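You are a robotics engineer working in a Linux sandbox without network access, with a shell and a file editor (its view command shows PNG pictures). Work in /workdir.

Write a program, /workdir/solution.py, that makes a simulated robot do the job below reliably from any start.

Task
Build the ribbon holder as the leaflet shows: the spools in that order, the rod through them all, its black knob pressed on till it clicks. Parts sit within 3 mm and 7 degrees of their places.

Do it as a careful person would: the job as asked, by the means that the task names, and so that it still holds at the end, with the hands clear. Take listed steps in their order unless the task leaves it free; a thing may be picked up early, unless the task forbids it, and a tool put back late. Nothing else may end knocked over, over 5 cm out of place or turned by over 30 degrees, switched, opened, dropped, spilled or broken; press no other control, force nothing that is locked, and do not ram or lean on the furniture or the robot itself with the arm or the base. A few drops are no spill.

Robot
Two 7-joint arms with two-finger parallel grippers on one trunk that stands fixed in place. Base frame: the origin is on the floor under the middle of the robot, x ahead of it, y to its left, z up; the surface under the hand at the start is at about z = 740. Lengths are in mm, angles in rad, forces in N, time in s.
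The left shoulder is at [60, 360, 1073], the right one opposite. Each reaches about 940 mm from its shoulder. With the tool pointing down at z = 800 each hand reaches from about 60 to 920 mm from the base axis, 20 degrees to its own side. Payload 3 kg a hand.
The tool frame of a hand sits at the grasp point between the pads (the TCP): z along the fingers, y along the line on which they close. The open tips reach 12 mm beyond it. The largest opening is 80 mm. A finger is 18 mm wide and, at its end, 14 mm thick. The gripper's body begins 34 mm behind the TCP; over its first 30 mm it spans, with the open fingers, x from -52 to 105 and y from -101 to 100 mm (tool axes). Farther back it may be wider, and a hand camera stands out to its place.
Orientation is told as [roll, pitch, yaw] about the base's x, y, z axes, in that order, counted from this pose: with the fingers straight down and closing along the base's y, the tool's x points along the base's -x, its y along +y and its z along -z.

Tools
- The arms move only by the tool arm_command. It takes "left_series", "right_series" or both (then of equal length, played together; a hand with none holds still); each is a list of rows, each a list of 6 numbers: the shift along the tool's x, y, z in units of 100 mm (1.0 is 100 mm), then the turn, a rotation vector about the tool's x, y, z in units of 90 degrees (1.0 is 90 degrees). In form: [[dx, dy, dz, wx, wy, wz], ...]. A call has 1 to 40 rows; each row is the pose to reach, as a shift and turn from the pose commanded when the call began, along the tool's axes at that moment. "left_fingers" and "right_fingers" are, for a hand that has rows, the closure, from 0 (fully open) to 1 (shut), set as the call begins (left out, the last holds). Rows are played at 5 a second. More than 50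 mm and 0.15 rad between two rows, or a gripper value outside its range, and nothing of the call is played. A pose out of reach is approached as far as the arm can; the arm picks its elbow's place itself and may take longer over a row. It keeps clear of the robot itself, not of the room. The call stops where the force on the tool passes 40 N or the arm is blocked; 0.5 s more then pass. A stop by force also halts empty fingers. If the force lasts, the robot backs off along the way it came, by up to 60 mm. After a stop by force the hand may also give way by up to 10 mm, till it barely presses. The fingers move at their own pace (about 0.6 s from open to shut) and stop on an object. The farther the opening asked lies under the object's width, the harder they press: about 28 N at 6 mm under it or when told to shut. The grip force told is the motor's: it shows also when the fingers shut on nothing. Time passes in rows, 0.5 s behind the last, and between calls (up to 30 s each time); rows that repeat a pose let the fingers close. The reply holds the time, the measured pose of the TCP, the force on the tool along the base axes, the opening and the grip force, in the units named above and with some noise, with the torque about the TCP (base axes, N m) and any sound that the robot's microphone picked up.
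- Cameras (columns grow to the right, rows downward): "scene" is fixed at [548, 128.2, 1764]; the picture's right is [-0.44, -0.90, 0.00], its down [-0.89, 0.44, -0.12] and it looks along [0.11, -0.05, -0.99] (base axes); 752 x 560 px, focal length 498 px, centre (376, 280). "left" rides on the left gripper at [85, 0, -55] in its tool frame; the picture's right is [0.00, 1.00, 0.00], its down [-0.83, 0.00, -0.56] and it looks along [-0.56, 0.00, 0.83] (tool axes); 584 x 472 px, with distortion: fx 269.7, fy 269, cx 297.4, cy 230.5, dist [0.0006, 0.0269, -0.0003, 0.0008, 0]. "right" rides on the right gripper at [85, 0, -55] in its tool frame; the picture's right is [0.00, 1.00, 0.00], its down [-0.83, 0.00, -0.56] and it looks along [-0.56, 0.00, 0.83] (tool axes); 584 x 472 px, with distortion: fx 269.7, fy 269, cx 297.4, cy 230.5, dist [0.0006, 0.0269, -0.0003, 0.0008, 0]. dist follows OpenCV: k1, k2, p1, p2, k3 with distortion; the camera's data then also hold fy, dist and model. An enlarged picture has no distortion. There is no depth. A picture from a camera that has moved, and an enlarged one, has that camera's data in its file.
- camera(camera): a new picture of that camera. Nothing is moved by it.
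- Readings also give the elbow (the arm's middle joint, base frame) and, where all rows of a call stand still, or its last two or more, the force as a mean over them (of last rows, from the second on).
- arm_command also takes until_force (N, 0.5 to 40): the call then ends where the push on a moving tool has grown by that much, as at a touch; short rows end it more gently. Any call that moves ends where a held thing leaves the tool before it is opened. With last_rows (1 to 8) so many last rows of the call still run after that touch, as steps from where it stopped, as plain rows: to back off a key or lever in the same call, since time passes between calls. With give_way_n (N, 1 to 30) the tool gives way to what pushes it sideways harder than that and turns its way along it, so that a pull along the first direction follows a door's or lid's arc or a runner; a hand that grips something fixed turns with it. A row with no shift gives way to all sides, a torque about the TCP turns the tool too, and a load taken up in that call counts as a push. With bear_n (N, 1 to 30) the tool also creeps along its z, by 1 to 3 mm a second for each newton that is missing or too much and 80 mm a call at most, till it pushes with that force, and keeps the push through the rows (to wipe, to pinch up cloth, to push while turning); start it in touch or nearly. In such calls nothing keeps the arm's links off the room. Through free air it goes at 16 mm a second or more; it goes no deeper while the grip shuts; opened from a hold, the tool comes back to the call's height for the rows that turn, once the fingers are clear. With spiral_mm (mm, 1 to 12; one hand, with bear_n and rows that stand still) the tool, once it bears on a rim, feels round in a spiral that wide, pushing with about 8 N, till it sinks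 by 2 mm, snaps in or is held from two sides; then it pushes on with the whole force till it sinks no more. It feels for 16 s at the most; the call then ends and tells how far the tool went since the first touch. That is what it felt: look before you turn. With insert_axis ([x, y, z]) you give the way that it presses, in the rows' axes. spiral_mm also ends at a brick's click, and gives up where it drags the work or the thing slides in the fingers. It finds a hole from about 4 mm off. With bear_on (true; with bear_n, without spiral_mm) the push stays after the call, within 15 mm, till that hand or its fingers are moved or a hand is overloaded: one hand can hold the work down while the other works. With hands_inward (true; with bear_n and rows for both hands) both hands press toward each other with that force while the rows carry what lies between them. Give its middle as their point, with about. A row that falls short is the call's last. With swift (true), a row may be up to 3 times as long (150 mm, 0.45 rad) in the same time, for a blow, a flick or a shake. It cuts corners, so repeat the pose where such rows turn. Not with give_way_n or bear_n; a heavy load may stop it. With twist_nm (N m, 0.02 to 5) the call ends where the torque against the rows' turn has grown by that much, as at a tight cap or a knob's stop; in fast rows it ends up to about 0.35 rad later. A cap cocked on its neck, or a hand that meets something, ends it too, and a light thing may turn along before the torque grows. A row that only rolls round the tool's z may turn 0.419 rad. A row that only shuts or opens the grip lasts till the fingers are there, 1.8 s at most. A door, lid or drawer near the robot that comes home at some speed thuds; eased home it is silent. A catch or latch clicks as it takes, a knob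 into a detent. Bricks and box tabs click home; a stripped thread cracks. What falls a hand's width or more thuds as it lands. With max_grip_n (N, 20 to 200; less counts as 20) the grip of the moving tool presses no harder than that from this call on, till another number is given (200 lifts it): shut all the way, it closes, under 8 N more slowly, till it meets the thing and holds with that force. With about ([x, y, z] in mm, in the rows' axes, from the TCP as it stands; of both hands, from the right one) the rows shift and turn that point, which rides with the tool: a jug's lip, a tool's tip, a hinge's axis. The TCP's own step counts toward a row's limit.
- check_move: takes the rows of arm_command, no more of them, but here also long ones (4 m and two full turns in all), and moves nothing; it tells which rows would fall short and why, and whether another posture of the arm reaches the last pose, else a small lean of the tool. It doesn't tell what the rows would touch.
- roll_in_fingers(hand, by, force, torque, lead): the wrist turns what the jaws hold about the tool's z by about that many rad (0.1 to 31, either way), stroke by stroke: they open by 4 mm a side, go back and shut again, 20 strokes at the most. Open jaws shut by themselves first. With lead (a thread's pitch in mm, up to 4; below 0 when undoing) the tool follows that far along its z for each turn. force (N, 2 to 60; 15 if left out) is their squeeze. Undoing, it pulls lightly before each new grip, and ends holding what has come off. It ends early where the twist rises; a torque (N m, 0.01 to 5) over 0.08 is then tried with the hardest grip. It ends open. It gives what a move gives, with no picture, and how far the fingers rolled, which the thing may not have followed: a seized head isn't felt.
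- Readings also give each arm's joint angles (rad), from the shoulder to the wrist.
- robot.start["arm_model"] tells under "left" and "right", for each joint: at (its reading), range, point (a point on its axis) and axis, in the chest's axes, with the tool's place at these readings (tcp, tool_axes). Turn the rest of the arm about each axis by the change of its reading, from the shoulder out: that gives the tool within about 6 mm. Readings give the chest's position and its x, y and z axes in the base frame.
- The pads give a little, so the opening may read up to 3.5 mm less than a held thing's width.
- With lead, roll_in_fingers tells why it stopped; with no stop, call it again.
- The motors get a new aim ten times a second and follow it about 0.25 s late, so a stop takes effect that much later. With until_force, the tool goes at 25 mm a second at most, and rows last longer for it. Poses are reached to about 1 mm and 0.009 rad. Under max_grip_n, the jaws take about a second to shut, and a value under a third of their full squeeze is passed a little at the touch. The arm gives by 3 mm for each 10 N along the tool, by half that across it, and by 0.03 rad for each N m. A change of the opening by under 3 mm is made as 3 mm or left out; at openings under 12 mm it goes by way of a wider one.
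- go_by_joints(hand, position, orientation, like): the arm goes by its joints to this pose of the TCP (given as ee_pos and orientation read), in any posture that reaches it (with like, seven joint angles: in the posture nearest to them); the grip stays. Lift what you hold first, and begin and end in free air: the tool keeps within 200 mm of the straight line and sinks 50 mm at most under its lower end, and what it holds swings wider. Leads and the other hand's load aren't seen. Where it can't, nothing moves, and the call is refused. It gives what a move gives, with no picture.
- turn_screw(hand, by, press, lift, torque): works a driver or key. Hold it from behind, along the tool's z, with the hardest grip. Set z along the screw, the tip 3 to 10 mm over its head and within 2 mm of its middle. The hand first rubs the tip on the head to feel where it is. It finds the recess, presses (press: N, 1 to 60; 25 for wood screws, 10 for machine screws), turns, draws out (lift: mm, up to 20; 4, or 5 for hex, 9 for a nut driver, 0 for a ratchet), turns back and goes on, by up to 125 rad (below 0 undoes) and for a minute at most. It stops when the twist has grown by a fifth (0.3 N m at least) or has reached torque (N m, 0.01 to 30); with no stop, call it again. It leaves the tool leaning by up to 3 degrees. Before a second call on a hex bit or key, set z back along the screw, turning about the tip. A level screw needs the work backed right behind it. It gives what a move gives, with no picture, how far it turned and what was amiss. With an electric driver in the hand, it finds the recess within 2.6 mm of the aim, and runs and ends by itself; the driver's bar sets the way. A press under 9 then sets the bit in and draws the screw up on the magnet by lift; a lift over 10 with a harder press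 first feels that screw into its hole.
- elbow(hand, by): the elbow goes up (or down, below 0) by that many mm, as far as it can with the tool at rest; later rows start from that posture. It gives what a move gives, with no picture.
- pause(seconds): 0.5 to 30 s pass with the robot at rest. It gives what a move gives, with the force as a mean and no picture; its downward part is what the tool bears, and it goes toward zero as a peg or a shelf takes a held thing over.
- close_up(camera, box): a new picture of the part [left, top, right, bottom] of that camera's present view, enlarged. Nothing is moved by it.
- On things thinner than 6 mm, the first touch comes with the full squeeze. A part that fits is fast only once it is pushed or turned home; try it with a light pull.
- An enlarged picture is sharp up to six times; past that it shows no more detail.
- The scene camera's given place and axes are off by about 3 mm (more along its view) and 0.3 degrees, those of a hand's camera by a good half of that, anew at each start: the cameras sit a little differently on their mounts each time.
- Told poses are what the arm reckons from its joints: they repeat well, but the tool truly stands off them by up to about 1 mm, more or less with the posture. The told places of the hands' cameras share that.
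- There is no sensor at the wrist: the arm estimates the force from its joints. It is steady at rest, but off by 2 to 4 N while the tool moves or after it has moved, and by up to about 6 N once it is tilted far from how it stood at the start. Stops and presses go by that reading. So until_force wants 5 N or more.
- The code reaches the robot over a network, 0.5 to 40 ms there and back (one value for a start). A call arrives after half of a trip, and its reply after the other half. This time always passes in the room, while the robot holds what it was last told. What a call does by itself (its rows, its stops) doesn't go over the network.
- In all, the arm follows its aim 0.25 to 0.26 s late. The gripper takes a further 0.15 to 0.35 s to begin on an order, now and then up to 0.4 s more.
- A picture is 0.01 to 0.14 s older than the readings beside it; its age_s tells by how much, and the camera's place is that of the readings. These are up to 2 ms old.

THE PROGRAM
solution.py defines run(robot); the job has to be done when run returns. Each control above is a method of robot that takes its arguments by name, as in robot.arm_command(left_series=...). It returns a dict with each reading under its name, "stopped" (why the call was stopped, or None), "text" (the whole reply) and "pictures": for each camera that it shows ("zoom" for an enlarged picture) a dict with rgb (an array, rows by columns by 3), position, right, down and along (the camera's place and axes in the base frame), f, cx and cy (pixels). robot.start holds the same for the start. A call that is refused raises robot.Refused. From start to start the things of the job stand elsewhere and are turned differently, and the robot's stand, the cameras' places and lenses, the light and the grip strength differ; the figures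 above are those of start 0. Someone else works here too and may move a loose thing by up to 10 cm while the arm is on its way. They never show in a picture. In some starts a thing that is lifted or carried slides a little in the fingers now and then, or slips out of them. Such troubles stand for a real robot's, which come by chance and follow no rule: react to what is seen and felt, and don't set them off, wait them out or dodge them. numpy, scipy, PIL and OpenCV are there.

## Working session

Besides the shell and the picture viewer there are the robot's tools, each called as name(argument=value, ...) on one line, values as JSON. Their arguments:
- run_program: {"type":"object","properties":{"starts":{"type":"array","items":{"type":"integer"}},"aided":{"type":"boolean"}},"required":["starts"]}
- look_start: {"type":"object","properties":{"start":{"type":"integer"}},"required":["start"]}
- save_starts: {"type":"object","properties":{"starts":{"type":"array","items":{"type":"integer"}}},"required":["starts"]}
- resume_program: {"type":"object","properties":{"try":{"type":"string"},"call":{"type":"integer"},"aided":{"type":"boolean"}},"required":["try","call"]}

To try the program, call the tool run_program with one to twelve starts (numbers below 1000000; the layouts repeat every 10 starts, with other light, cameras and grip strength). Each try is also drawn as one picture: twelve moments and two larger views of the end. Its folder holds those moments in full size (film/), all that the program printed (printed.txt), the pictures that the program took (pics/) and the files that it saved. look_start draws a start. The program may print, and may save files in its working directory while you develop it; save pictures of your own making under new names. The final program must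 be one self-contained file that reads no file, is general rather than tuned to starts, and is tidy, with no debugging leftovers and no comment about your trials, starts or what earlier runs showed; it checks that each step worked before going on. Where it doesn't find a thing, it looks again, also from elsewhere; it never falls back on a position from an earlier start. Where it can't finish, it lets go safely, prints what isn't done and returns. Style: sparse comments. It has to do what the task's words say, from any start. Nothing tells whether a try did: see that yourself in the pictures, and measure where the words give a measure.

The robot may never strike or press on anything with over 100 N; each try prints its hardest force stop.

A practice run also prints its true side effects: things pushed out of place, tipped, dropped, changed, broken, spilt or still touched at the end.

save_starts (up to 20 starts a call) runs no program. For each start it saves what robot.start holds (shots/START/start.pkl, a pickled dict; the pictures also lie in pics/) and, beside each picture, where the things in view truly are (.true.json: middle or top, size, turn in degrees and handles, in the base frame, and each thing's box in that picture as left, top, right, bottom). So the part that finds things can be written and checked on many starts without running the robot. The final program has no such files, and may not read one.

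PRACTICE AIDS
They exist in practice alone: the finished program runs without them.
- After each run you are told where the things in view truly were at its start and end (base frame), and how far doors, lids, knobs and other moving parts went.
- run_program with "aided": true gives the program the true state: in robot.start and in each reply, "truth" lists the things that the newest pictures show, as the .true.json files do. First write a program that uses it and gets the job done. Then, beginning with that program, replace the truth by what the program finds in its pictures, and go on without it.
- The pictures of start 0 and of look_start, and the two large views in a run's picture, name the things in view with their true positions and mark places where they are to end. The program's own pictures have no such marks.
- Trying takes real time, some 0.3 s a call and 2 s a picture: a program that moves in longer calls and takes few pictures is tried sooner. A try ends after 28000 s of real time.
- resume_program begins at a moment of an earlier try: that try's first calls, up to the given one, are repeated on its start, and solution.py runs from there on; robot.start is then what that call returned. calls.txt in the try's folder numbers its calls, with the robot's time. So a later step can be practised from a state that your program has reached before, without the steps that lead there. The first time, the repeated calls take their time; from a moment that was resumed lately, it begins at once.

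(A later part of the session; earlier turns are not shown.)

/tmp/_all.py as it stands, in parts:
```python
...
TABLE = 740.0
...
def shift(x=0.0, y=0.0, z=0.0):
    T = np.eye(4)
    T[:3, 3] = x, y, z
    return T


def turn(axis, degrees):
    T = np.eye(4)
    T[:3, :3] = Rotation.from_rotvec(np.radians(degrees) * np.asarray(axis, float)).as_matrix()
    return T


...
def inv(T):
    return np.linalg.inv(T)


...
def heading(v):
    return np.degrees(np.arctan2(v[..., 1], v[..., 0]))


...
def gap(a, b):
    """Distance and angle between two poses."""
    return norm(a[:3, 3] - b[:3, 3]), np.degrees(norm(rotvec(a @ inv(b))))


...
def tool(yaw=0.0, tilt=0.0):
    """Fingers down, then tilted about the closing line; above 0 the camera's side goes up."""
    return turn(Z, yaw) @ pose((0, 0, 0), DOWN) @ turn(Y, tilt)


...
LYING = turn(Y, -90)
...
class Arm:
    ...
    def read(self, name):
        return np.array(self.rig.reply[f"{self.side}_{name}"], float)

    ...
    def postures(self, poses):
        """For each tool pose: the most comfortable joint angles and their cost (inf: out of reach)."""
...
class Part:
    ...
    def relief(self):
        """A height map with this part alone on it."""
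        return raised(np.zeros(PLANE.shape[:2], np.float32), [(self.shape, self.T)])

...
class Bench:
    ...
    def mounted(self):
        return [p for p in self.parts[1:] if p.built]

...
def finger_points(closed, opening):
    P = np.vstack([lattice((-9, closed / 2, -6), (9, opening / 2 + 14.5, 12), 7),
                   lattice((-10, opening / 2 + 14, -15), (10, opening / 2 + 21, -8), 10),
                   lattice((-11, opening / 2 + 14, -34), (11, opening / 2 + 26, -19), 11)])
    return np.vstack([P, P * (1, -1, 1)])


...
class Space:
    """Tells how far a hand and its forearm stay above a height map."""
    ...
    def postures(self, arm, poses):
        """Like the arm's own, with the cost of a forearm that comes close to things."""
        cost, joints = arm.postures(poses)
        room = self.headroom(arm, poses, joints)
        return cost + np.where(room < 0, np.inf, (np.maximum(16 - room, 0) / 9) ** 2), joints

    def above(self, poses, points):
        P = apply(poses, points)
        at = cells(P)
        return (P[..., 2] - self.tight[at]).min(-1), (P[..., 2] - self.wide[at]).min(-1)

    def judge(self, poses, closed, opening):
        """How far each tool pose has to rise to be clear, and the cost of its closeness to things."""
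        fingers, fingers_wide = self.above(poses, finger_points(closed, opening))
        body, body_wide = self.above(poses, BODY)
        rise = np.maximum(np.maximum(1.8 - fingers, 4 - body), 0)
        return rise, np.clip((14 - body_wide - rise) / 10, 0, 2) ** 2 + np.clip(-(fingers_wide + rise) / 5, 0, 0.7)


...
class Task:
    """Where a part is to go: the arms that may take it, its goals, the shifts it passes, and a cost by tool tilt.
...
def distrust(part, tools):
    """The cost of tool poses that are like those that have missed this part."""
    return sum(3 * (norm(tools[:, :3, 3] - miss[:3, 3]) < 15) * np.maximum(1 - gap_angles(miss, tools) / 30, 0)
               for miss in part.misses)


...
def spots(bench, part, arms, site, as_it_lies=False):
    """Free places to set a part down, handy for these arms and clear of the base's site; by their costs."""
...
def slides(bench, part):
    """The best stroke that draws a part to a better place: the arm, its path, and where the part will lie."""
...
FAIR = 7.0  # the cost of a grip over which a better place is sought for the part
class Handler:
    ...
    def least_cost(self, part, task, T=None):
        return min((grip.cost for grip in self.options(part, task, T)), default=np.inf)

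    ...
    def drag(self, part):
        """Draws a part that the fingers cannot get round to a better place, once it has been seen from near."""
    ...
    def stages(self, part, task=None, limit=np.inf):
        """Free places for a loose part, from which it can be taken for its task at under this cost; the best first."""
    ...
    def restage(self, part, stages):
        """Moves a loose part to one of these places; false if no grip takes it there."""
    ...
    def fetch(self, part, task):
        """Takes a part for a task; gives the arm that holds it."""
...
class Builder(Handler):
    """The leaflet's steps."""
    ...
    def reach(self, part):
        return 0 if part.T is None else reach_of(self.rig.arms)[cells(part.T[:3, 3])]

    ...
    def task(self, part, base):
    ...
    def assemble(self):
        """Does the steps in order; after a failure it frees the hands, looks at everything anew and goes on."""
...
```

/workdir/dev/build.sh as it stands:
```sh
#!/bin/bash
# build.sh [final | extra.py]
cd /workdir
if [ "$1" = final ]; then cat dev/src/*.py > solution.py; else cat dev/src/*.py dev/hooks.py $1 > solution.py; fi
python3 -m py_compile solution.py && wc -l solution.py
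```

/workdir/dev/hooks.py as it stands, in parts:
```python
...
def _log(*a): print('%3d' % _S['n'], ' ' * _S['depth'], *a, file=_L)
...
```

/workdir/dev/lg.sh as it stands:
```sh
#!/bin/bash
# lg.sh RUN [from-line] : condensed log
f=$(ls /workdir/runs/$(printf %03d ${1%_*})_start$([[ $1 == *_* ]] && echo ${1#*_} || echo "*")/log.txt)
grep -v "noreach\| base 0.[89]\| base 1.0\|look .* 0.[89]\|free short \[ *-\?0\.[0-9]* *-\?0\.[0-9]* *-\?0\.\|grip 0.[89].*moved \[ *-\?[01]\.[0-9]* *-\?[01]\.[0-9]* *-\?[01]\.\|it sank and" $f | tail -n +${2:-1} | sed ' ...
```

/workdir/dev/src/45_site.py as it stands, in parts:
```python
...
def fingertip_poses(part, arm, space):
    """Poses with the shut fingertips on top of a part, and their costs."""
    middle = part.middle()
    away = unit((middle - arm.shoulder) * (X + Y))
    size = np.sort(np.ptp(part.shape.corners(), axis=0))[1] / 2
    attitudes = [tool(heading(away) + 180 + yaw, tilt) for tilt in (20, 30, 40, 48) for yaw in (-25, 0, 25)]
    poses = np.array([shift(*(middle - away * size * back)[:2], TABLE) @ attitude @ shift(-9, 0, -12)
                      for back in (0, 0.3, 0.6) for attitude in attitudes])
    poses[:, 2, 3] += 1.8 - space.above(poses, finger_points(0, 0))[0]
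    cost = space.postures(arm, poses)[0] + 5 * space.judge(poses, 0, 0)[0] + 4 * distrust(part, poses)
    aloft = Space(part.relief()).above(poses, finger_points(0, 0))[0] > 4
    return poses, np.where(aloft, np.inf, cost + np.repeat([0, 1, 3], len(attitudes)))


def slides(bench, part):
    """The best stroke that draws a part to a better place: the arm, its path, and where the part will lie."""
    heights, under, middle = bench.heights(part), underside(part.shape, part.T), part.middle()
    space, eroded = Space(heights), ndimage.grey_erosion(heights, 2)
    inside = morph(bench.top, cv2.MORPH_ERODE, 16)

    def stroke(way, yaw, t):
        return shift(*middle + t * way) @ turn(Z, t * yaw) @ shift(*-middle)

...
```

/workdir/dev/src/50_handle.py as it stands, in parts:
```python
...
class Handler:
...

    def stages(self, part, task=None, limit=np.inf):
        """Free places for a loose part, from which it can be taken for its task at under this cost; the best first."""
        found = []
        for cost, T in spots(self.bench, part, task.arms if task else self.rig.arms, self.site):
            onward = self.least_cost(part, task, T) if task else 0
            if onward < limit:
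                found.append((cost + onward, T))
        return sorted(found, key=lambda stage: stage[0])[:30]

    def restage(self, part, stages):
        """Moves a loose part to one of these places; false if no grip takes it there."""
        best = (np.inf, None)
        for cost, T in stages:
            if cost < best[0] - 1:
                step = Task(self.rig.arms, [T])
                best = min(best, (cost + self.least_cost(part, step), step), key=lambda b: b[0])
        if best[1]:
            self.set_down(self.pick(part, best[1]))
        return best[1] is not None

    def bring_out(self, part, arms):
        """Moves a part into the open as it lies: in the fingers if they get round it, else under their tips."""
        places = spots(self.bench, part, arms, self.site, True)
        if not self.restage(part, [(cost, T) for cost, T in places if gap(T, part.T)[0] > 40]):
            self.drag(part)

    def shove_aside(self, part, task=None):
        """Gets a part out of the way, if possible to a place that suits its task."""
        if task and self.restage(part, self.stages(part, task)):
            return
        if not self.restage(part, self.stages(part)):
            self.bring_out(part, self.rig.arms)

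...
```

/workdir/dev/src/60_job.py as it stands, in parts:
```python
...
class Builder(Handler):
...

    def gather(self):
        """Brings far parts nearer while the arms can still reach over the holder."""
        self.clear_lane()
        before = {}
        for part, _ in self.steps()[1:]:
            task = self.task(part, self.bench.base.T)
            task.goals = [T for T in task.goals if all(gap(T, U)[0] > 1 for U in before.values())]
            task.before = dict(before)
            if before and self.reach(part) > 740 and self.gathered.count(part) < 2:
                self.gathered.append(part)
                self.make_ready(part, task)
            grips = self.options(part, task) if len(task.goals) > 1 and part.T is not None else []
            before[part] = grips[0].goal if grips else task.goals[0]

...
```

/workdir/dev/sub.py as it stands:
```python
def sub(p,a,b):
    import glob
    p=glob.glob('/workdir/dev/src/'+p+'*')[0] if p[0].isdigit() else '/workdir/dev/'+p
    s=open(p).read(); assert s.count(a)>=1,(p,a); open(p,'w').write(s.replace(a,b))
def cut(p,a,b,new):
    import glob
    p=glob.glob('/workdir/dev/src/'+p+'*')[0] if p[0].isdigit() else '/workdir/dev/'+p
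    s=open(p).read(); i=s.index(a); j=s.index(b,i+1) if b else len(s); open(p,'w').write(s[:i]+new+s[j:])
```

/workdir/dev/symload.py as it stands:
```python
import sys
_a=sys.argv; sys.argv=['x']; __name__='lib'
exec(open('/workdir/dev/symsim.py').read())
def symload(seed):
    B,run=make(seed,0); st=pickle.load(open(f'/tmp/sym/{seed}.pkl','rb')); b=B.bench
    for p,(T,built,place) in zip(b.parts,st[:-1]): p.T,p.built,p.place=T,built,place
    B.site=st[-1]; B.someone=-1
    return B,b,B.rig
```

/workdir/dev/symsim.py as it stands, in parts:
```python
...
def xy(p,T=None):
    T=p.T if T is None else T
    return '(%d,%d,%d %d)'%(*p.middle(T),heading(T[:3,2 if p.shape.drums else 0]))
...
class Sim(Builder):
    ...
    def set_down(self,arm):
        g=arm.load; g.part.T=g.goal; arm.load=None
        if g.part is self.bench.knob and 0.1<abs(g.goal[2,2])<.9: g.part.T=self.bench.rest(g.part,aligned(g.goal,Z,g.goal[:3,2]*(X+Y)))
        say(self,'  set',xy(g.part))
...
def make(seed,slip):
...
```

View /tmp/sym/402.png

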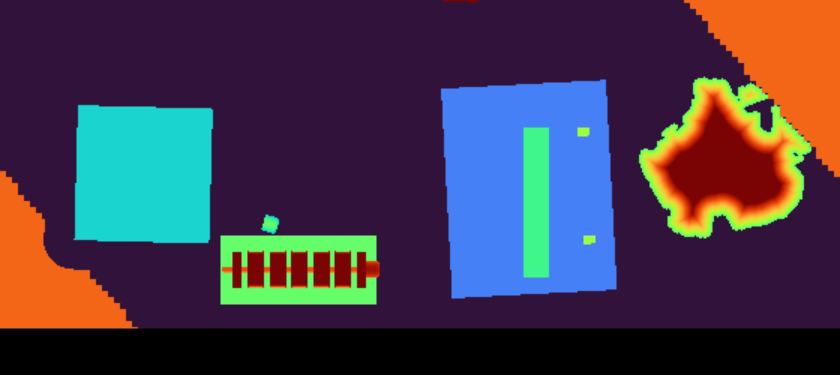

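```bash
cd /workdir; python3 - <<'E'
exec(open('dev/sub.py').read())
cut('45','''    attitudes = [tool(heading(away)''','''def slides''','''    leans = [(yaw, tilt) for tilt in (20, 30, 40, 48) for yaw in (-25, 0, 25)]
    leans += [(yaw, tilt) for tilt in (15, 30) for yaw in range(50, 311, 20)]
    backs, yaws, tilts = np.array([(back, *lean) for back in (0, 0.3, 0.6) for lean in leans]).T
    poses = np.array([shift(*(middle - away * size * back)[:2], TABLE) @ tool(heading(away) + 180 + yaw, tilt)
                      for back, yaw, tilt in zip(backs, yaws, tilts)]) @ shift(-9, 0, -12)
    poses[:, 2, 3] += 1.8 - space.above(poses, finger_points(0, 0))[0]
    cost = space.postures(arm, poses)[0] + 5 * space.judge(poses, 0, 0)[0] + 4 * distrust(part, poses)
    aloft = Space(part.relief()).above(poses, finger_points(0, 0))[0] > 4
    return poses, np.where(aloft, np.inf, cost + 9 * backs ** 2 + 30 * (yaws > 25))


''')
cut('50','''    def stages(self''','''    def restage''','''    def stages(self, part, task, limit=np.inf):
        """Free places for a loose part, from which it can be taken for its task at under this cost; the best first."""
        found = []
        for cost, T in spots(self.bench, part, task.arms, self.site):
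            onward = self.least_cost(part, task, T)
            if onward < limit:
                found.append((cost + onward, T))
        return sorted(found, key=lambda stage: stage[0])[:30]

    def elsewhere(self, part, arms, as_it_lies=False):
        return [(cost, T) for cost, T in spots(self.bench, part, arms, self.site, as_it_lies) if gap(T, part.T)[0] > 40]

''')
sub('50','''        places = spots(self.bench, part, arms, self.site, True)
        if not self.restage(part, [(cost, T) for cost, T in places if gap(T, part.T)[0] > 40]):
''','''        if not self.restage(part, self.elsewhere(part, arms, True)):
''')
sub('50','''        if not self.restage(part, self.stages(part)):''','''        if not self.restage(part, self.elsewhere(part, self.rig.arms)[:30]):''')
sub('60','''    def gather(self):
        """Brings far parts nearer while the arms can still reach over the holder."""
''','''    def shut_in(self, part, before):
        """Whether a part will be hard to get at once those before it are in their places."""
        lift = Task(self.rig.arms, [part.T])
        lift.before = before
        return self.reach(part) > 740 or self.least_cost(part, lift) > 2 * FAIR

    def gather(self):
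        """Brings far parts nearer while the arms can still reach over the holder."""
''')
sub('60','''            if before and self.reach(part) > 740 and self.gathered.count(part) < 2:''','''            if before and part.T is not None and self.gathered.count(part) < 2 and self.shut_in(part, before):''')
E
cat > /tmp/t4.py <<'E'
exec(open('dev/symload.py').read())
V=True
B,b,rig=symload(402); p=b.knob
t=time.time(); arm,path,res=slides(b,p); print(time.time()-t,arm.side,[ft(T) for T in path],xy(p),xy(p,res))
B.assemble()
E
python3 /tmp/t4.py; grep -v "troubles 0" /tmp/sa.txt
```

```text
0.9386739730834961 left ['690,42,775 y22 t15', '708,60,775 y22 t15', '726,78,775 y22 t15'] (679,38,751 -107) (715,73,751 -107)
    drag knob (679,38,751 -107) (715,73,751 -107)
    pick knob (715,73,751 -107) l5.2(715,73,756 y162 t0 > 790,44,756 y0 t-14)
      set (792,44,751 89)
    pick knob (792,44,751 89) l3.7(792,49,756 y90 t37 > 620,105,783 y90 t37)
      BUILT
    pick top rail (710,-316,754 0) r0.8(711,-316,764 y0 t23 > 620,1,844 y90 t23)
      BUILT
402 49_264 FAIL knob picks 38 slips 4 drags 0 troubles 12 {'TROUBLE the knob can be neither taken nor drawn nearer'} 801s
```

```bash
cd /workdir; pkill -f symsim; export OMP_NUM_THREADS=1 OPENBLAS_NUM_THREADS=1; (nohup nice python3 dev/symsim.py 414 520 0.35 > /tmp/sa.txt 2>&1 &); cat > dev/behind_test.py <<'E'

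_g=Builder.gather
def _gather(self):
    _g(self)
    b=self.bench
    if not _S.get('done'):
        T=b.base.T@shift(-25,64,0)@turn(Z,-62)@LYING
        self.set_down(self.fetch(b.knob,Task(self.rig.arms,[T,b.base.T@shift(-25,64,0)@turn(Z,118)@LYING])))
        _S['done']=1; self.gathered+=[b.knob]*2
        _log('TEST knob', (inv(b.base.T)@b.knob.T)[:3,3], b.knob.T[:3,2])
Builder.gather=_gather
E
dev/build.sh dev/behind_test.py
```

```text
2503 solution.py
```

run_program(starts=[304,305])

```text
start 304: the program ran to its end; ended at 815 s after 433 calls; force stops 0; side effects: none; picture: runs/058_start304/film.png
truly, at the start (base frame, mm): ribbon holder base middle [769.0, -60.0, 751.0], turned -94.0 degrees; satin ribbon spool middle [790.0, 151.0, 771.0], turned 37.0 degrees; satin ribbon spool middle [702.0, 236.0, 771.0], turned 36.0 degrees; satin ribbon spool middle [793.0, 260.0, 771.0], turned 36.0 degrees; satin ribbon spool middle [700.0, 180.0, 771.0], turned 37.0 degrees; satin ribbon spool middle [791.0, 206.0, 771.0], turned 36.0 degrees; end panel middle [649.0, -174.0, 751.0], turned 75.0 degrees; end panel middle [849.0, -222.0, 754.0], turned 160.0 degrees; spool rod middle [732.0, -380.0, 764.0], turned -87.0 degrees; top rail middle [700.0, -311.0, 754.0], turned 3.0 degrees; rod knob middle [897.0, -98.0, 750.0], turned 33.0 degrees; holder parts board middle [727.0, -305.0, 752.0], turned -87.0 degrees; reel board middle [746.0, 207.0, 747.0], turned -91.0 degrees
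truly, at the end (base frame, mm): ribbon holder base middle [629.0, 0.0, 751.0], turned -90.0 degrees; satin ribbon spool middle [733.0, 61.0, 765.0], turned 90.0 degrees; satin ribbon spool middle [636.0, -687.0, 765.0], turned -30.0 degrees; satin ribbon spool middle [794.0, 260.0, 771.0], turned -1.0 degrees; satin ribbon spool middle [714.0, -245.0, 773.0], turned 0.0 degrees; satin ribbon spool middle [702.0, -148.0, 765.0], turned 120.0 degrees; end panel middle [763.0, -107.0, 746.0], turned 120.0 degrees; end panel middle [849.0, -222.0, 754.0], turned 160.0 degrees; spool rod middle [732.0, -380.0, 764.0], turned -87.0 degrees; top rail middle [693.0, -313.0, 754.0], turned 3.0 degrees; rod knob middle [802.0, 63.0, 750.0], turned 69.0 degrees; holder parts board middle [727.0, -305.0, 752.0], turned -87.0 degrees
Not in place: first panel, second panel, red spool, yellow spool, green spool, blue spool, pink spool, rod, knob, top rail

start 305: the program ran to its end; ended at 852 s after 390 calls; force stops 0; side effects: none; picture: runs/058_start305/film.png
truly, at the start (base frame, mm): ribbon holder base middle [783.0, -45.0, 751.0], turned 48.0 degrees; satin ribbon spool middle [795.0, 148.0, 771.0], turned 38.0 degrees; satin ribbon spool middle [705.0, 231.0, 771.0], turned 38.0 degrees; satin ribbon spool middle [795.0, 258.0, 771.0], turned 38.0 degrees; satin ribbon spool middle [705.0, 175.0, 771.0], turned 38.0 degrees; satin ribbon spool middle [795.0, 203.0, 771.0], turned 38.0 degrees; end panel middle [608.0, -25.0, 746.0], turned 131.0 degrees; end panel middle [757.0, -229.0, 754.0], turned -14.0 degrees; spool rod middle [769.0, -379.0, 764.0], turned -90.0 degrees; top rail middle [741.0, -309.0, 754.0], turned 0.0 degrees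; rod knob middle [645.0, -196.0, 758.0], turned 44.0 degrees; holder parts board middle [768.0, -304.0, 752.0], turned -90.0 degrees; reel board middle [750.0, 203.0, 747.0], turned -90.0 degrees; yellow t-shirt middle [772.0, -573.0, 762.0], its own corners (two of the hem, then the upper outer ends) [[721.0, -580.0, 745.0], [740.0, -571.0, 742.0], [810.0, -630.0, 741.0], [688.0, -495.0, 741.0]], the middle of its top edge [820.0, -529.0, 742.0], 22% lying open
truly, at the end (base frame, mm): ribbon holder base middle [633.0, -20.0, 751.0], turned -90.0 degrees; satin ribbon spool middle [827.0, -144.0, 765.0], turned 90.0 degrees; satin ribbon spool middle [711.0, -151.0, 765.0], turned -150.0 degrees; satin ribbon spool middle [632.0, -686.0, 765.0], turned -30.0 degrees; satin ribbon spool middle [767.0, -106.0, 765.0], turned -90.0 degrees; satin ribbon spool middle [848.0, -461.0, 765.0], turned -60.0 degrees; end panel middle [764.0, 27.0, 746.0], turned -180.0 degrees; end panel middle [757.0, -229.0, 754.0], turned -14.0 degrees; spool rod middle [769.0, -379.0, 764.0], turned -90.0 degrees; top rail middle [741.0, -309.0, 754.0], turned 0.0 degrees; rod knob middle [614.0, 132.0, 751.0], turned -180.0 degrees
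Not in place: first panel, second panel, red spool, yellow spool, green spool, blue spool, pink spool, rod, knob, top rail
```

```bash
cd /workdir; for d in runs/058_*; do grep -E "TROUBLE|CRASH|TEST" $d/log.txt | cut -c5-100 | sort | uniq -c; done; grep -v "troubles 0" /tmp/sa.txt; wc -l /tmp/sa.txt; cat > /tmp/t4.py <<'E'
exec(open('dev/symload.py').read())
B,b,rig=symload(402); p=b.knob
built=[(q,q.T) for q in b.mounted()]
far=shift(790,44,751)@turn(Z,89)@LYING
for y in (60,63,66,70):
  for yaw in (-107,-100,-20,-12,10,20):
    T=shift(620+y,30,751)@turn(Z,yaw)@LYING
    for q,U in built: q.T=U
    p.T=T; later=B.least_cost(p,Task(rig.arms,[T]))
    for q,U in built: q.T=None
    p.T=far; now=B.least_cost(p,Task(rig.arms,[T]))
    print(y,yaw,'%.1f %.1f'%(now,later),end=' | ')
  print()
E
python3 /tmp/t4.py
```

```text
      1      TROUBLE in call go_by_joints was refused: it found no way there; nothing moved
      1     TROUBLE in restage the right arm stopped on its way: stopped in row 6 (right hand): the held
      2    TROUBLE in call go_by_joints was refused: it found no way there; nothing moved
     10   TROUBLE in lower the knob can be neither taken nor drawn nearer
     20   TROUBLE in pick there is no way to take the knob
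      1   TROUBLE the knob slipped out of the fingers
      1   TROUBLE the right arm fell short
     12   TROUBLE in lower the knob can be neither taken nor drawn nearer
     24   TROUBLE in pick there is no way to take the knob
16 /tmp/sa.txt
60 -107 inf inf | 60 -100 inf inf | 60 -20 inf inf | 60 -12 inf inf | 60 10 inf inf | 60 20 inf inf | 
63 -107 inf inf | 63 -100 4.8 4.6 | 63 -20 inf inf | 63 -12 inf inf | 63 10 5.0 inf | 63 20 inf inf | 
66 -107 4.8 9.0 | 66 -100 4.8 4.6 | 66 -20 inf inf | 66 -12 2.6 2.1 | 66 10 2.3 1.5 | 66 20 inf inf | 
70 -107 4.8 6.2 | 70 -100 4.1 3.2 | 70 -20 2.6 8.4 | 70 -12 2.6 1.6 | 70 10 2.4 1.6 | 70 20 2.3 1.6 | 
```

```bash
cd /workdir; cat > dev/behind_test.py <<'E'

LIMIT=600
_g=Builder.gather
def _gather(self):
    _g(self)
    b=self.bench
    if not _S.get('done'):
        _S['done']=1; self.gathered+=[b.knob]*2
        self.set_down(self.fetch(b.knob,Task(self.rig.arms,[b.base.T@shift(-30,69,0)@turn(Z,a)@LYING for a in (-10,-17,80,100)])))
        _log('TEST knob', (inv(b.base.T)@b.knob.T)[:3,3], b.knob.T[:3,2])
Builder.gather=_gather
_pk2=Builder.press_knob
def _press(self):
    if not _S.get('done2'):
        _S['done2']=1
        for _ in range(2): self.drag(self.bench.knob); _log('TEST after drag',(inv(self.bench.base.T)@self.bench.knob.T)[:3,3])
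    _pk2(self)
Builder.press_knob=_press
E
dev/build.sh dev/behind_test.py
```

```text
2510 solution.py
```

run_program(starts=[304])

```text
start 304: the program ran to its end; ended at 383 s after 153 calls; force stops 0; side effects: none; picture: runs/059_start304/film.png
truly, at the start (base frame, mm): ribbon holder base middle [769.0, -60.0, 751.0], turned -94.0 degrees; satin ribbon spool middle [790.0, 151.0, 771.0], turned 37.0 degrees; satin ribbon spool middle [702.0, 236.0, 771.0], turned 36.0 degrees; satin ribbon spool middle [793.0, 260.0, 771.0], turned 36.0 degrees; satin ribbon spool middle [700.0, 180.0, 771.0], turned 37.0 degrees; satin ribbon spool middle [791.0, 206.0, 771.0], turned 36.0 degrees; end panel middle [649.0, -174.0, 751.0], turned 75.0 degrees; end panel middle [849.0, -222.0, 754.0], turned 160.0 degrees; spool rod middle [732.0, -380.0, 764.0], turned -87.0 degrees; top rail middle [700.0, -311.0, 754.0], turned 3.0 degrees; rod knob middle [897.0, -98.0, 750.0], turned 33.0 degrees; holder parts board middle [727.0, -305.0, 752.0], turned -87.0 degrees; reel board middle [746.0, 207.0, 747.0], turned -91.0 degrees
truly, at the end (base frame, mm): ribbon holder base middle [629.0, -1.0, 751.0], turned -90.0 degrees; satin ribbon spool middle [790.0, 151.0, 771.0], turned 37.0 degrees; satin ribbon spool middle [702.0, 236.0, 771.0], turned 36.0 degrees; satin ribbon spool middle [793.0, 260.0, 771.0], turned 36.0 degrees; satin ribbon spool middle [700.0, 180.0, 771.0], turned 37.0 degrees; satin ribbon spool middle [791.0, 206.0, 771.0], turned 36.0 degrees; end panel middle [649.0, -174.0, 751.0], turned 75.0 degrees; end panel middle [849.0, -222.0, 754.0], turned 160.0 degrees; spool rod middle [732.0, -380.0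, 764.0], turned -87.0 degrees; top rail middle [716.0, -296.0, 754.0], turned 0.0 degrees; rod knob middle [750.0, -64.0, 750.0], turned 25.0 degrees; holder parts board middle [727.0, -305.0, 752.0], turned -87.0 degrees; reel board middle [746.0, 207.0, 747.0], turned -91.0 degrees; leaflet middle [1085.0, -34.0, 873.0], turned -94.0 degrees
DEV STOP
```

```bash
cd /workdir; dev/lg.sh 59 | sed -n 16,70p; grep -v "troubles 0" /tmp/sa.txt; wc -l /tmp/sa.txt; uptime
```

```text
 29 picked base right c0.0 [769.1 -60. 765. ] y-3.9 t-4.3 -> [629.4 0. 766.1] y0.0 t-4.2 w34.8
 34 feel right hit short [ 0.4 -0.5 3.9] F [-0.8 0.3 -2.5]
 37 == lower second panel wall 80
 37 gather
 37 shove_aside top rail 
 37 restage top rail 15
 43 feel right free short [-0.8 0.1 -1. ] F [-0.1 -0.4 -0.1]
 45 picked top rail right c0.4 [ 699.1 -311.3 760.8] y3.3 t-0.0 -> [ 713.2 -296. 760.2] y0.1 t0.1 w33.3
 50 feel right hit short [ 0.2 -0. 3.9] F [-0.4 1.2 0.1]
 53 restage knob 30
 62 TROUBLE in pick the fingers did not close on the knob
 62 == clear_hands wall 173
 67 search knob
 69 find knob [869.3 -26.9 750. ] [0. 0. 1.]
 70 == lower second panel wall 188
 70 gather
 70 restage knob 30
 80 picked knob right c4.9 [866.2 -28.8 757. ] y-164.8 t31.8 -> [799.7 60.7 757. ] y-149.8 t31.8 w21.1
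 83 grip 0.73 [801.6 61.5 780.5] moved [ 0.1 0. -0. ] [-0.2 0.3 0. ]
 85 feel right hit short [0. 0.3 3.7] F [-1. -1.5 0.1]
 89 restage knob 30
 89 bring_out knob 
 89 restage knob 7
 99 feel left free short [-0.6 0.3 -1.4] F [ 1.2 -0.4 3.2]
101 picked knob left c0.4 [800.7 63.5 754. ] y-45.1 t-11.8 -> [749.3 45.1 754. ] y-60.1 t-11.8 w21.1
106 feel left hit short [-0.2 0.1 3.8] F [-0.3 -1.1 -0.2]
110 restage knob 30
110 bring_out knob 
110 restage knob 6
121 picked knob right c0.2 [749.6 43.3 755.8] y14.9 t-12.1 -> [ 746.9 -116. 755.8] y-0.1 t-12.1 w21.5
126 feel right hit short [-0. -0.4 3.6] F [-0.4 -0.6 -0.5]
130 restage knob 30
130 bring_out knob 
130 restage knob 6
139 picked knob right c0.0 [ 747.2 -116.4 754.7] y-0.0 t-4.1 -> [749.9 -64. 754.7] y-0.0 t-4.1 w21.5
144 feel right hit short [ 0.6 -0.3 3.9] F [-1.3 1.3 0.4]
148 restage knob 30
148 bring_out knob 
148 restage knob 6
153 END wall 602
430 47_234 FAIL knob picks 38 slips 4 drags 0 troubles 10 {'TROUBLE the knob can be neither taken nor drawn nearer'} 361s
24 /tmp/sa.txt
 07:28:45 up 19:11,  0 users,  load average: 1.35, 1.49, 1.68
```

```bash
cd /workdir; grep -n "" /tmp/sym/430.txt | grep -v "spool\|BUILT" | head -40 | cut -c1-120
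```

```text
1:SOMEONE base (825,-31,751 -111)
2:pick base (825,-31,751 -111) r2.5(824,-30,765 y-21 t-23 > 618,0,765 y0 t-24)
3:  set (620,0,751 -89)
4:pick knob (897,-99,750 -71) r6.0(894,-99,758 y14 t-31 > 792,39,758 y59 t-32)
5:SLIP knob (938,56,751 -93)
6:TROUBLE slipped
7:pick first panel (648,-173,751 75) r1.3(654,-152,755 y75 t6 > 760,-89,753 y59 t0)
8:SLIP first panel (684,-153,746 -19)
9:TROUBLE slipped
10:pick second panel (848,-222,754 159) r3.8(832,-216,764 y159 t44 > 619,72,813 y90 t-46)
12:pick first panel (684,-153,746 -19) r2.4(671,-148,754 y-19 t8 > 756,-119,754 y120 t8)
13:  set (750,-108,746 119)
14:pick first panel (750,-108,746 119) r4.0(741,-92,756 y120 t40 > 620,-94,813 y90 t-50)
26:pick rod (730,-381,763 3) r3.5(631,-387,772 y3 t-21 > 618,-101,786 y90 t-22)
28:pick top rail (698,-311,754 3) r0.0(698,-311,761 y3 t0 > 746,-274,761 y0 t0)
29:SLIP top rail (735,-239,754 39)
30:TROUBLE slipped
31:pick top rail (735,-239,754 39) r0.3(735,-239,761 y39 t0 > 708,-300,761 y0 t0)
32:  set (708,-300,754 0)
33:TROUBLE the knob can be neither taken nor drawn nearer
34:pick top rail (708,-300,754 0) r0.0(708,-300,761 y0 t0 > 756,-272,761 y30 t0)
35:  set (756,-272,754 29)
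36:TROUBLE the knob can be neither taken nor drawn nearer
37:pick top rail (756,-272,754 29) r0.2(756,-272,761 y30 t0 > 708,-314,761 y0 t0)
38:SLIP top rail (676,-209,754 85)
39:TROUBLE slipped
40:pick top rail (676,-209,754 85) r0.7(676,-209,762 y85 t3 > 708,-298,762 y0 t3)
41:  set (708,-298,754 0)
42:pick top rail (708,-298,754 0) r0.0(708,-298,761 y0 t0 > 758,-274,761 y-30 t0)
43:  set (758,-274,754 -30)
44:TROUBLE the knob can be neither taken nor drawn nearer
45:pick top rail (758,-274,754 -30) r0.2(758,-274,761 y-30 t0 > 708,-314,761 y0 t0)
46:  set (708,-314,754 0)
47:TROUBLE the knob can be neither taken nor drawn nearer
48:pick top rail (708,-314,754 0) r0.0(708,-314,761 y0 t0 > 746,-274,761 y0 t0)
49:  set (746,-274,754 0)
50:TROUBLE the knob can be neither taken nor drawn nearer
51:pick top rail (746,-274,754 0) r0.0(746,-274,761 y0 t0 > 708,-314,761 y0 t0)
52:  set (708,-314,754 0)
53:TROUBLE the knob can be neither taken nor drawn nearer
```

View /tmp/sym/430.png

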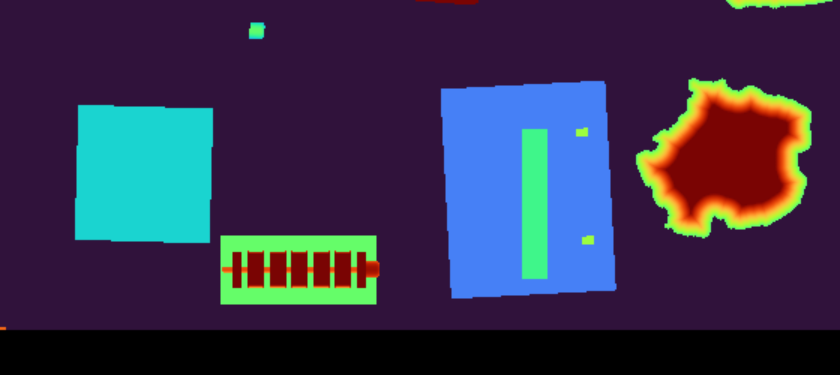

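```bash
cd /workdir; cat > /tmp/t4.py <<'E'
exec(open('dev/symload.py').read())
V=True
_mr=Sim.make_ready
def mr(self,part,task):
    if part is self.bench.knob:
        c=self.least_cost(part,task); st=self.stages(part,task,c-3)
        print('make_ready knob',xy(part),c,len(st),[round(self.least_cost(part,Task(self.rig.arms,[T])),1) for _,T in st[:8]], [p.name for p in task.before])
        if part.T[0,3]>930:
            try: print(slides(self.bench,part)[2][:3,3])
            except Trouble as e: print(e)
            raise KeyboardInterrupt
    _mr(self,part,task)
Sim.make_ready=mr
B,run=make(430,.35)
try: B.assemble()
except KeyboardInterrupt: pass
E
timeout 300 python3 /tmp/t4.py
```

```text
    SOMEONE base (825,-31,751 -111)
    pick base (825,-31,751 -111) r2.5(824,-30,765 y-21 t-23 > 618,0,765 y0 t-24)
      set (620,0,751 -89)
make_ready knob (897,-99,750 -71) inf 30 [np.float64(6.0), np.float64(5.7), inf, np.float64(5.9), inf, np.float64(6.7), np.float64(5.7), inf] ['second panel', 'first panel', 'red spool', 'yellow spool', 'green spool', 'blue spool', 'pink spool', 'rod']
    pick knob (897,-99,750 -71) r6.0(894,-99,758 y14 t-31 > 792,39,758 y59 t-32)
    SLIP knob (938,56,751 -93)
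    TROUBLE slipped
make_ready knob (938,56,751 -93) inf 30 [inf, inf, inf, inf, inf, inf, inf, inf] ['second panel', 'first panel', 'red spool', 'yellow spool', 'green spool', 'blue spool', 'pink spool', 'rod']
the knob can be neither taken nor drawn nearer
```

```bash
cd /workdir; python3 - <<'E'
exec(open('dev/sub.py').read())
sub('45','for tilt in (20, 30, 40, 48) for yaw','for tilt in (20, 30, 40, 48, 56, 64) for yaw')
sub('45','30 * (yaws > 25))','30 * ((yaws > 25) | (tilts > 48)))')
E
timeout 300 python3 /tmp/t4.py | tail -2
sed -i 's/\[b.base.T@shift(-30,69,0)@turn(Z,a)@LYING for a in (-10,-17,80,100)\]/[b.base.T@shift(-30,66,-1)]/; s/LIMIT=600/LIMIT=900/' dev/behind_test.py; pkill -f symsim; grep -v "troubles 0" /tmp/sa.txt; dev/build.sh dev/behind_test.py
```

```text
make_ready knob (938,56,751 -93) inf 30 [inf, inf, inf, inf, inf, inf, inf, inf] ['second panel', 'first panel', 'red spool', 'yellow spool', 'green spool', 'blue spool', 'pink spool', 'rod']
the knob can be neither taken nor drawn nearer
430 47_234 FAIL knob picks 38 slips 4 drags 0 troubles 10 {'TROUBLE the knob can be neither taken nor drawn nearer'} 361s
2510 solution.py
```

run_program(starts=[304])

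```text
start 304: the program ran to its end; ended at 728 s after 461 calls; force stops 0; side effects: none; picture: runs/060_start304/film.png
truly, at the start (base frame, mm): ribbon holder base middle [769.0, -60.0, 751.0], turned -94.0 degrees; satin ribbon spool middle [790.0, 151.0, 771.0], turned 37.0 degrees; satin ribbon spool middle [702.0, 236.0, 771.0], turned 36.0 degrees; satin ribbon spool middle [793.0, 260.0, 771.0], turned 36.0 degrees; satin ribbon spool middle [700.0, 180.0, 771.0], turned 37.0 degrees; satin ribbon spool middle [791.0, 206.0, 771.0], turned 36.0 degrees; end panel middle [649.0, -174.0, 751.0], turned 75.0 degrees; end panel middle [849.0, -222.0, 754.0], turned 160.0 degrees; spool rod middle [732.0, -380.0, 764.0], turned -87.0 degrees; top rail middle [700.0, -311.0, 754.0], turned 3.0 degrees; rod knob middle [897.0, -98.0, 750.0], turned 33.0 degrees; holder parts board middle [727.0, -305.0, 752.0], turned -87.0 degrees; reel board middle [746.0, 207.0, 747.0], turned -91.0 degrees
truly, at the end (base frame, mm): ribbon holder base middle [629.0, 0.0, 751.0], turned -89.0 degrees; satin ribbon spool middle [629.0, 58.0, 778.0], turned -179.0 degrees; satin ribbon spool middle [629.0, 29.0, 778.0], turned 180.0 degrees; satin ribbon spool middle [975.0, 38.0, 765.0], turned -4.0 degrees; satin ribbon spool middle [739.0, -97.0, 765.0], turned -60.0 degrees; satin ribbon spool middle [799.0, -56.0, 765.0], turned 120.0 degrees; end panel middle [630.0, -84.0, 796.0], turned 84.0 degrees; end panel middle [629.0, 84.0, 796.0], turned 84.0 degrees; spool rod middle [732.0, -380.0, 764.0], turned -87.0 degrees; top rail middle [715.0, -294.0, 754.0], turned -180.0 degrees; rod knob middle [699.0, -159.0, 750.0], turned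 -177.0 degrees; holder parts board middle [727.0, -305.0, 752.0], turned -87.0 degrees
DEV STOP
```

```bash
cd /workdir; dev/lg.sh 60 | grep -v "find \|feel \| grip \|check " | sed -n 1,110p | cut -c1-120
```

```text
 21 mounts ['[-1.2 -0.9 0.4] [-0. -0. 0.]', '[-0.8 -0.4 1.4] [ 0. 0. -0.]']
 21 == lay_base wall 54
 29 picked base right c0.0 [769.4 -59.8 768.1] y-3.9 t-4.5 -> [629.1 0. 766.4] y0.0 t-4.2 w34.8
 37 == lower second panel wall 83
 37 gather
 37 restage knob 30
 46 picked knob right c6.7 [895.8 -98.6 760.5] y14.9 t-32.1 -> [800.1 60.1 760.5] y44.9 t-32.1 w21.1
 67 picked knob left c1.2 [799.9 61.8 757.3] y-45.0 t-12.1 -> [695.2 30.3 756.4] y0.2 t-12.2 w21.1
 76 TEST knob [-30.4 64.8 -0.1] [-0. -0. 1.]
 87 picked second panel right c3.0 [ 832.7 -216.6 764.7] y159.4 t43.9 -> [630. 72.4 812.4] y90.3 t-46.2 w47.4
 89 STOP stopped in row 6 (right hand): the held thing left the tool; the commanded pose is now the
 89 TROUBLE in lower the right arm stopped on its way: stopped in row 6 (right hand): the held thing left the tool; the 
 89 == clear_hands wall 210
 90 TROUBLE the second panel slipped out of the fingers
 95 search second panel
 98 == lower second panel wall 227
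 98 gather
 98 shove_aside top rail 
 98 restage top rail 13
107 look rail 0.55 [ 697.3 -318.1 753.8] moved [-3.9 -7.1 -1.7] [-0. 0.1 -4.2]
112 picked top rail right c2.8 [ 758.6 -321.8 764.6] y-176.5 t28.2 -> [ 715. -294. 764.7] y-0.4 t28.2 w33.3
129 picked second panel right c2.9 [ 807. -192.7 764.6] y163.9 t44.2 -> [631.5 73.5 808.5] y89.9 t-45.7 w47.4
131 STOP stopped in row 4 (right hand): the held thing left the tool; the commanded pose is now the
131 TROUBLE in lower the right arm stopped on its way: stopped in row 4 (right hand): the held thing left the tool; the 
131 == clear_hands wall 288
132 TROUBLE the second panel slipped out of the fingers
137 search second panel
140 == lower second panel wall 306
140 gather
149 picked second panel right c4.5 [ 768.9 -180.4 762.8] y165.7 t48.4 -> [631.5 73.8 809.2] y89.8 t-46.0 w47.4
164 == lower first panel wall 347
164 restage first panel 3
172 picked first panel right c1.0 [ 655.5 -151.3 755.8] y75.6 t7.1 -> [751.1 -89.1 752.8] y120.1 t0.2 w47.4
188 picked first panel right c3.1 [753.2 -92.7 756.5] y119.5 t44.2 -> [630.5 -94.1 812.1] y90.7 t-45.8 w47.4
199 worm [ 0.3 0.6 -0.9] [-0.2 -0.2 2. ] F [-3. -3.9 9.6]
215 == lower red spool wall 437
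217 elbow right
226 picked red spool left c1.7 [789.7 148. 775.8] y-90.9 t17.9 -> [628.5 56. 782.3] y-89.3 t17.9 w49.2
228 STOP stopped in row 6 (left hand): the held thing left the tool; the commanded pose is now the 
228 SOUND heard: thud
228 TROUBLE in lower the left arm stopped on its way: stopped in row 6 (left hand): the held thing left the tool; the co
228 == clear_hands wall 454
229 TROUBLE the red spool slipped out of the fingers
233 search red spool
236 == lower red spool wall 469
236 restage red spool 30
244 picked red spool left c4.4 [786.3 152.5 770.5] y-105.3 t52.1 -> [766. -43. 768.9] y-89.9 t-38.0 w49.2
262 picked red spool right c3.0 [765.9 -46.1 768.2] y89.8 t17.8 -> [631. 56.7 779.2] y-89.5 t18.0 w49.2
276 == lower yellow spool wall 541
286 picked yellow spool left c1.0 [702.5 233.7 775.6] y-91.4 t9.8 -> [630. 27.6 783.1] y-89.5 t10.3 w48.8
299 == lower green spool wall 573
307 picked green spool left c1.9 [793.6 260.2 775.7] y-91.1 t10.2 -> [629.6 -0.5 783.8] y-89.1 t10.2 w48.8
309 STOP stopped in row 11 (left hand): the held thing left the tool; the commanded pose is now the
309 SOUND heard: thud
309 TROUBLE in lower the left arm stopped on its way: stopped in row 11 (left hand): the held thing left the tool; the c
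309 == clear_hands wall 587
310 TROUBLE the green spool slipped out of the fingers
314 search green spool
317 == lower green spool wall 603
317 restage green spool 30
317 bring_out green spool 
317 restage green spool 42
317 drag green spool
317 TROUBLE in drag the green spool can be neither taken nor drawn nearer
317 shove_aside knob
317 restage knob 30
322 look knob 0.79 [696.6 30.7 750. ] moved [ 1.5 -0. 0. ] [-0. -0. 0.]
326 picked knob right c0.0 [696.9 30.7 754.6] y0.0 t-0.0 -> [ 748.3 -120. 754.6] y0.0 t0.0 w21.1
335 == clear_hands wall 641
341 == lower green spool wall 653
341 restage green spool 30
341 bring_out green spool 
341 restage green spool 42
341 drag green spool
341 TROUBLE in drag the green spool can be neither taken nor drawn nearer
341 shove_aside blue spool
341 restage blue spool 30
349 picked blue spool left c0.2 [701.9 177.8 775.8] y-91.5 t5.5 -> [761.2 32. 770.4] y179.7 t5.8 w48.8
357 == clear_hands wall 687
364 == lower green spool wall 702
364 restage green spool 30
364 bring_out green spool 
364 restage green spool 42
364 drag green spool
364 TROUBLE in drag the green spool can be neither taken nor drawn nearer
364 shove_aside pink spool
364 restage pink spool 30
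372 picked pink spool left c0.5 [791.2 206.1 776. ] y-91.4 t-10.5 -> [738. -48.7 770.8] y-90.0 t-10.0 w48.8
380 == clear_hands wall 735
386 == lower green spool wall 748
386 restage green spool 30
386 bring_out green spool 
386 restage green spool 42
386 drag green spool
386 TROUBLE in drag the green spool can be neither taken nor drawn nearer
386 shove_aside pink spool
386 restage pink spool 30
394 picked pink spool right c0.6 [736.9 -46.8 772. ] y90.3 t10.2 -> [797.3 -56.4 770.7] y-150.3 t10.1 w48.8
403 == clear_hands wall 783
410 == lower green spool wall 800
410 restage green spool 30
410 bring_out green spool 
410 restage green spool 42
410 drag green spool
410 TROUBLE in drag the green spool can be neither taken nor drawn nearer
410 shove_aside knob
410 restage knob 30
419 picked knob right c0.2 [ 748.4 -119.9 755.6] y0.1 t0.2 -> [ 700. -157.9 755.6] y75.1 t0.2 w21.1
428 == clear_hands wall 841
434 == lower green spool wall 852
```

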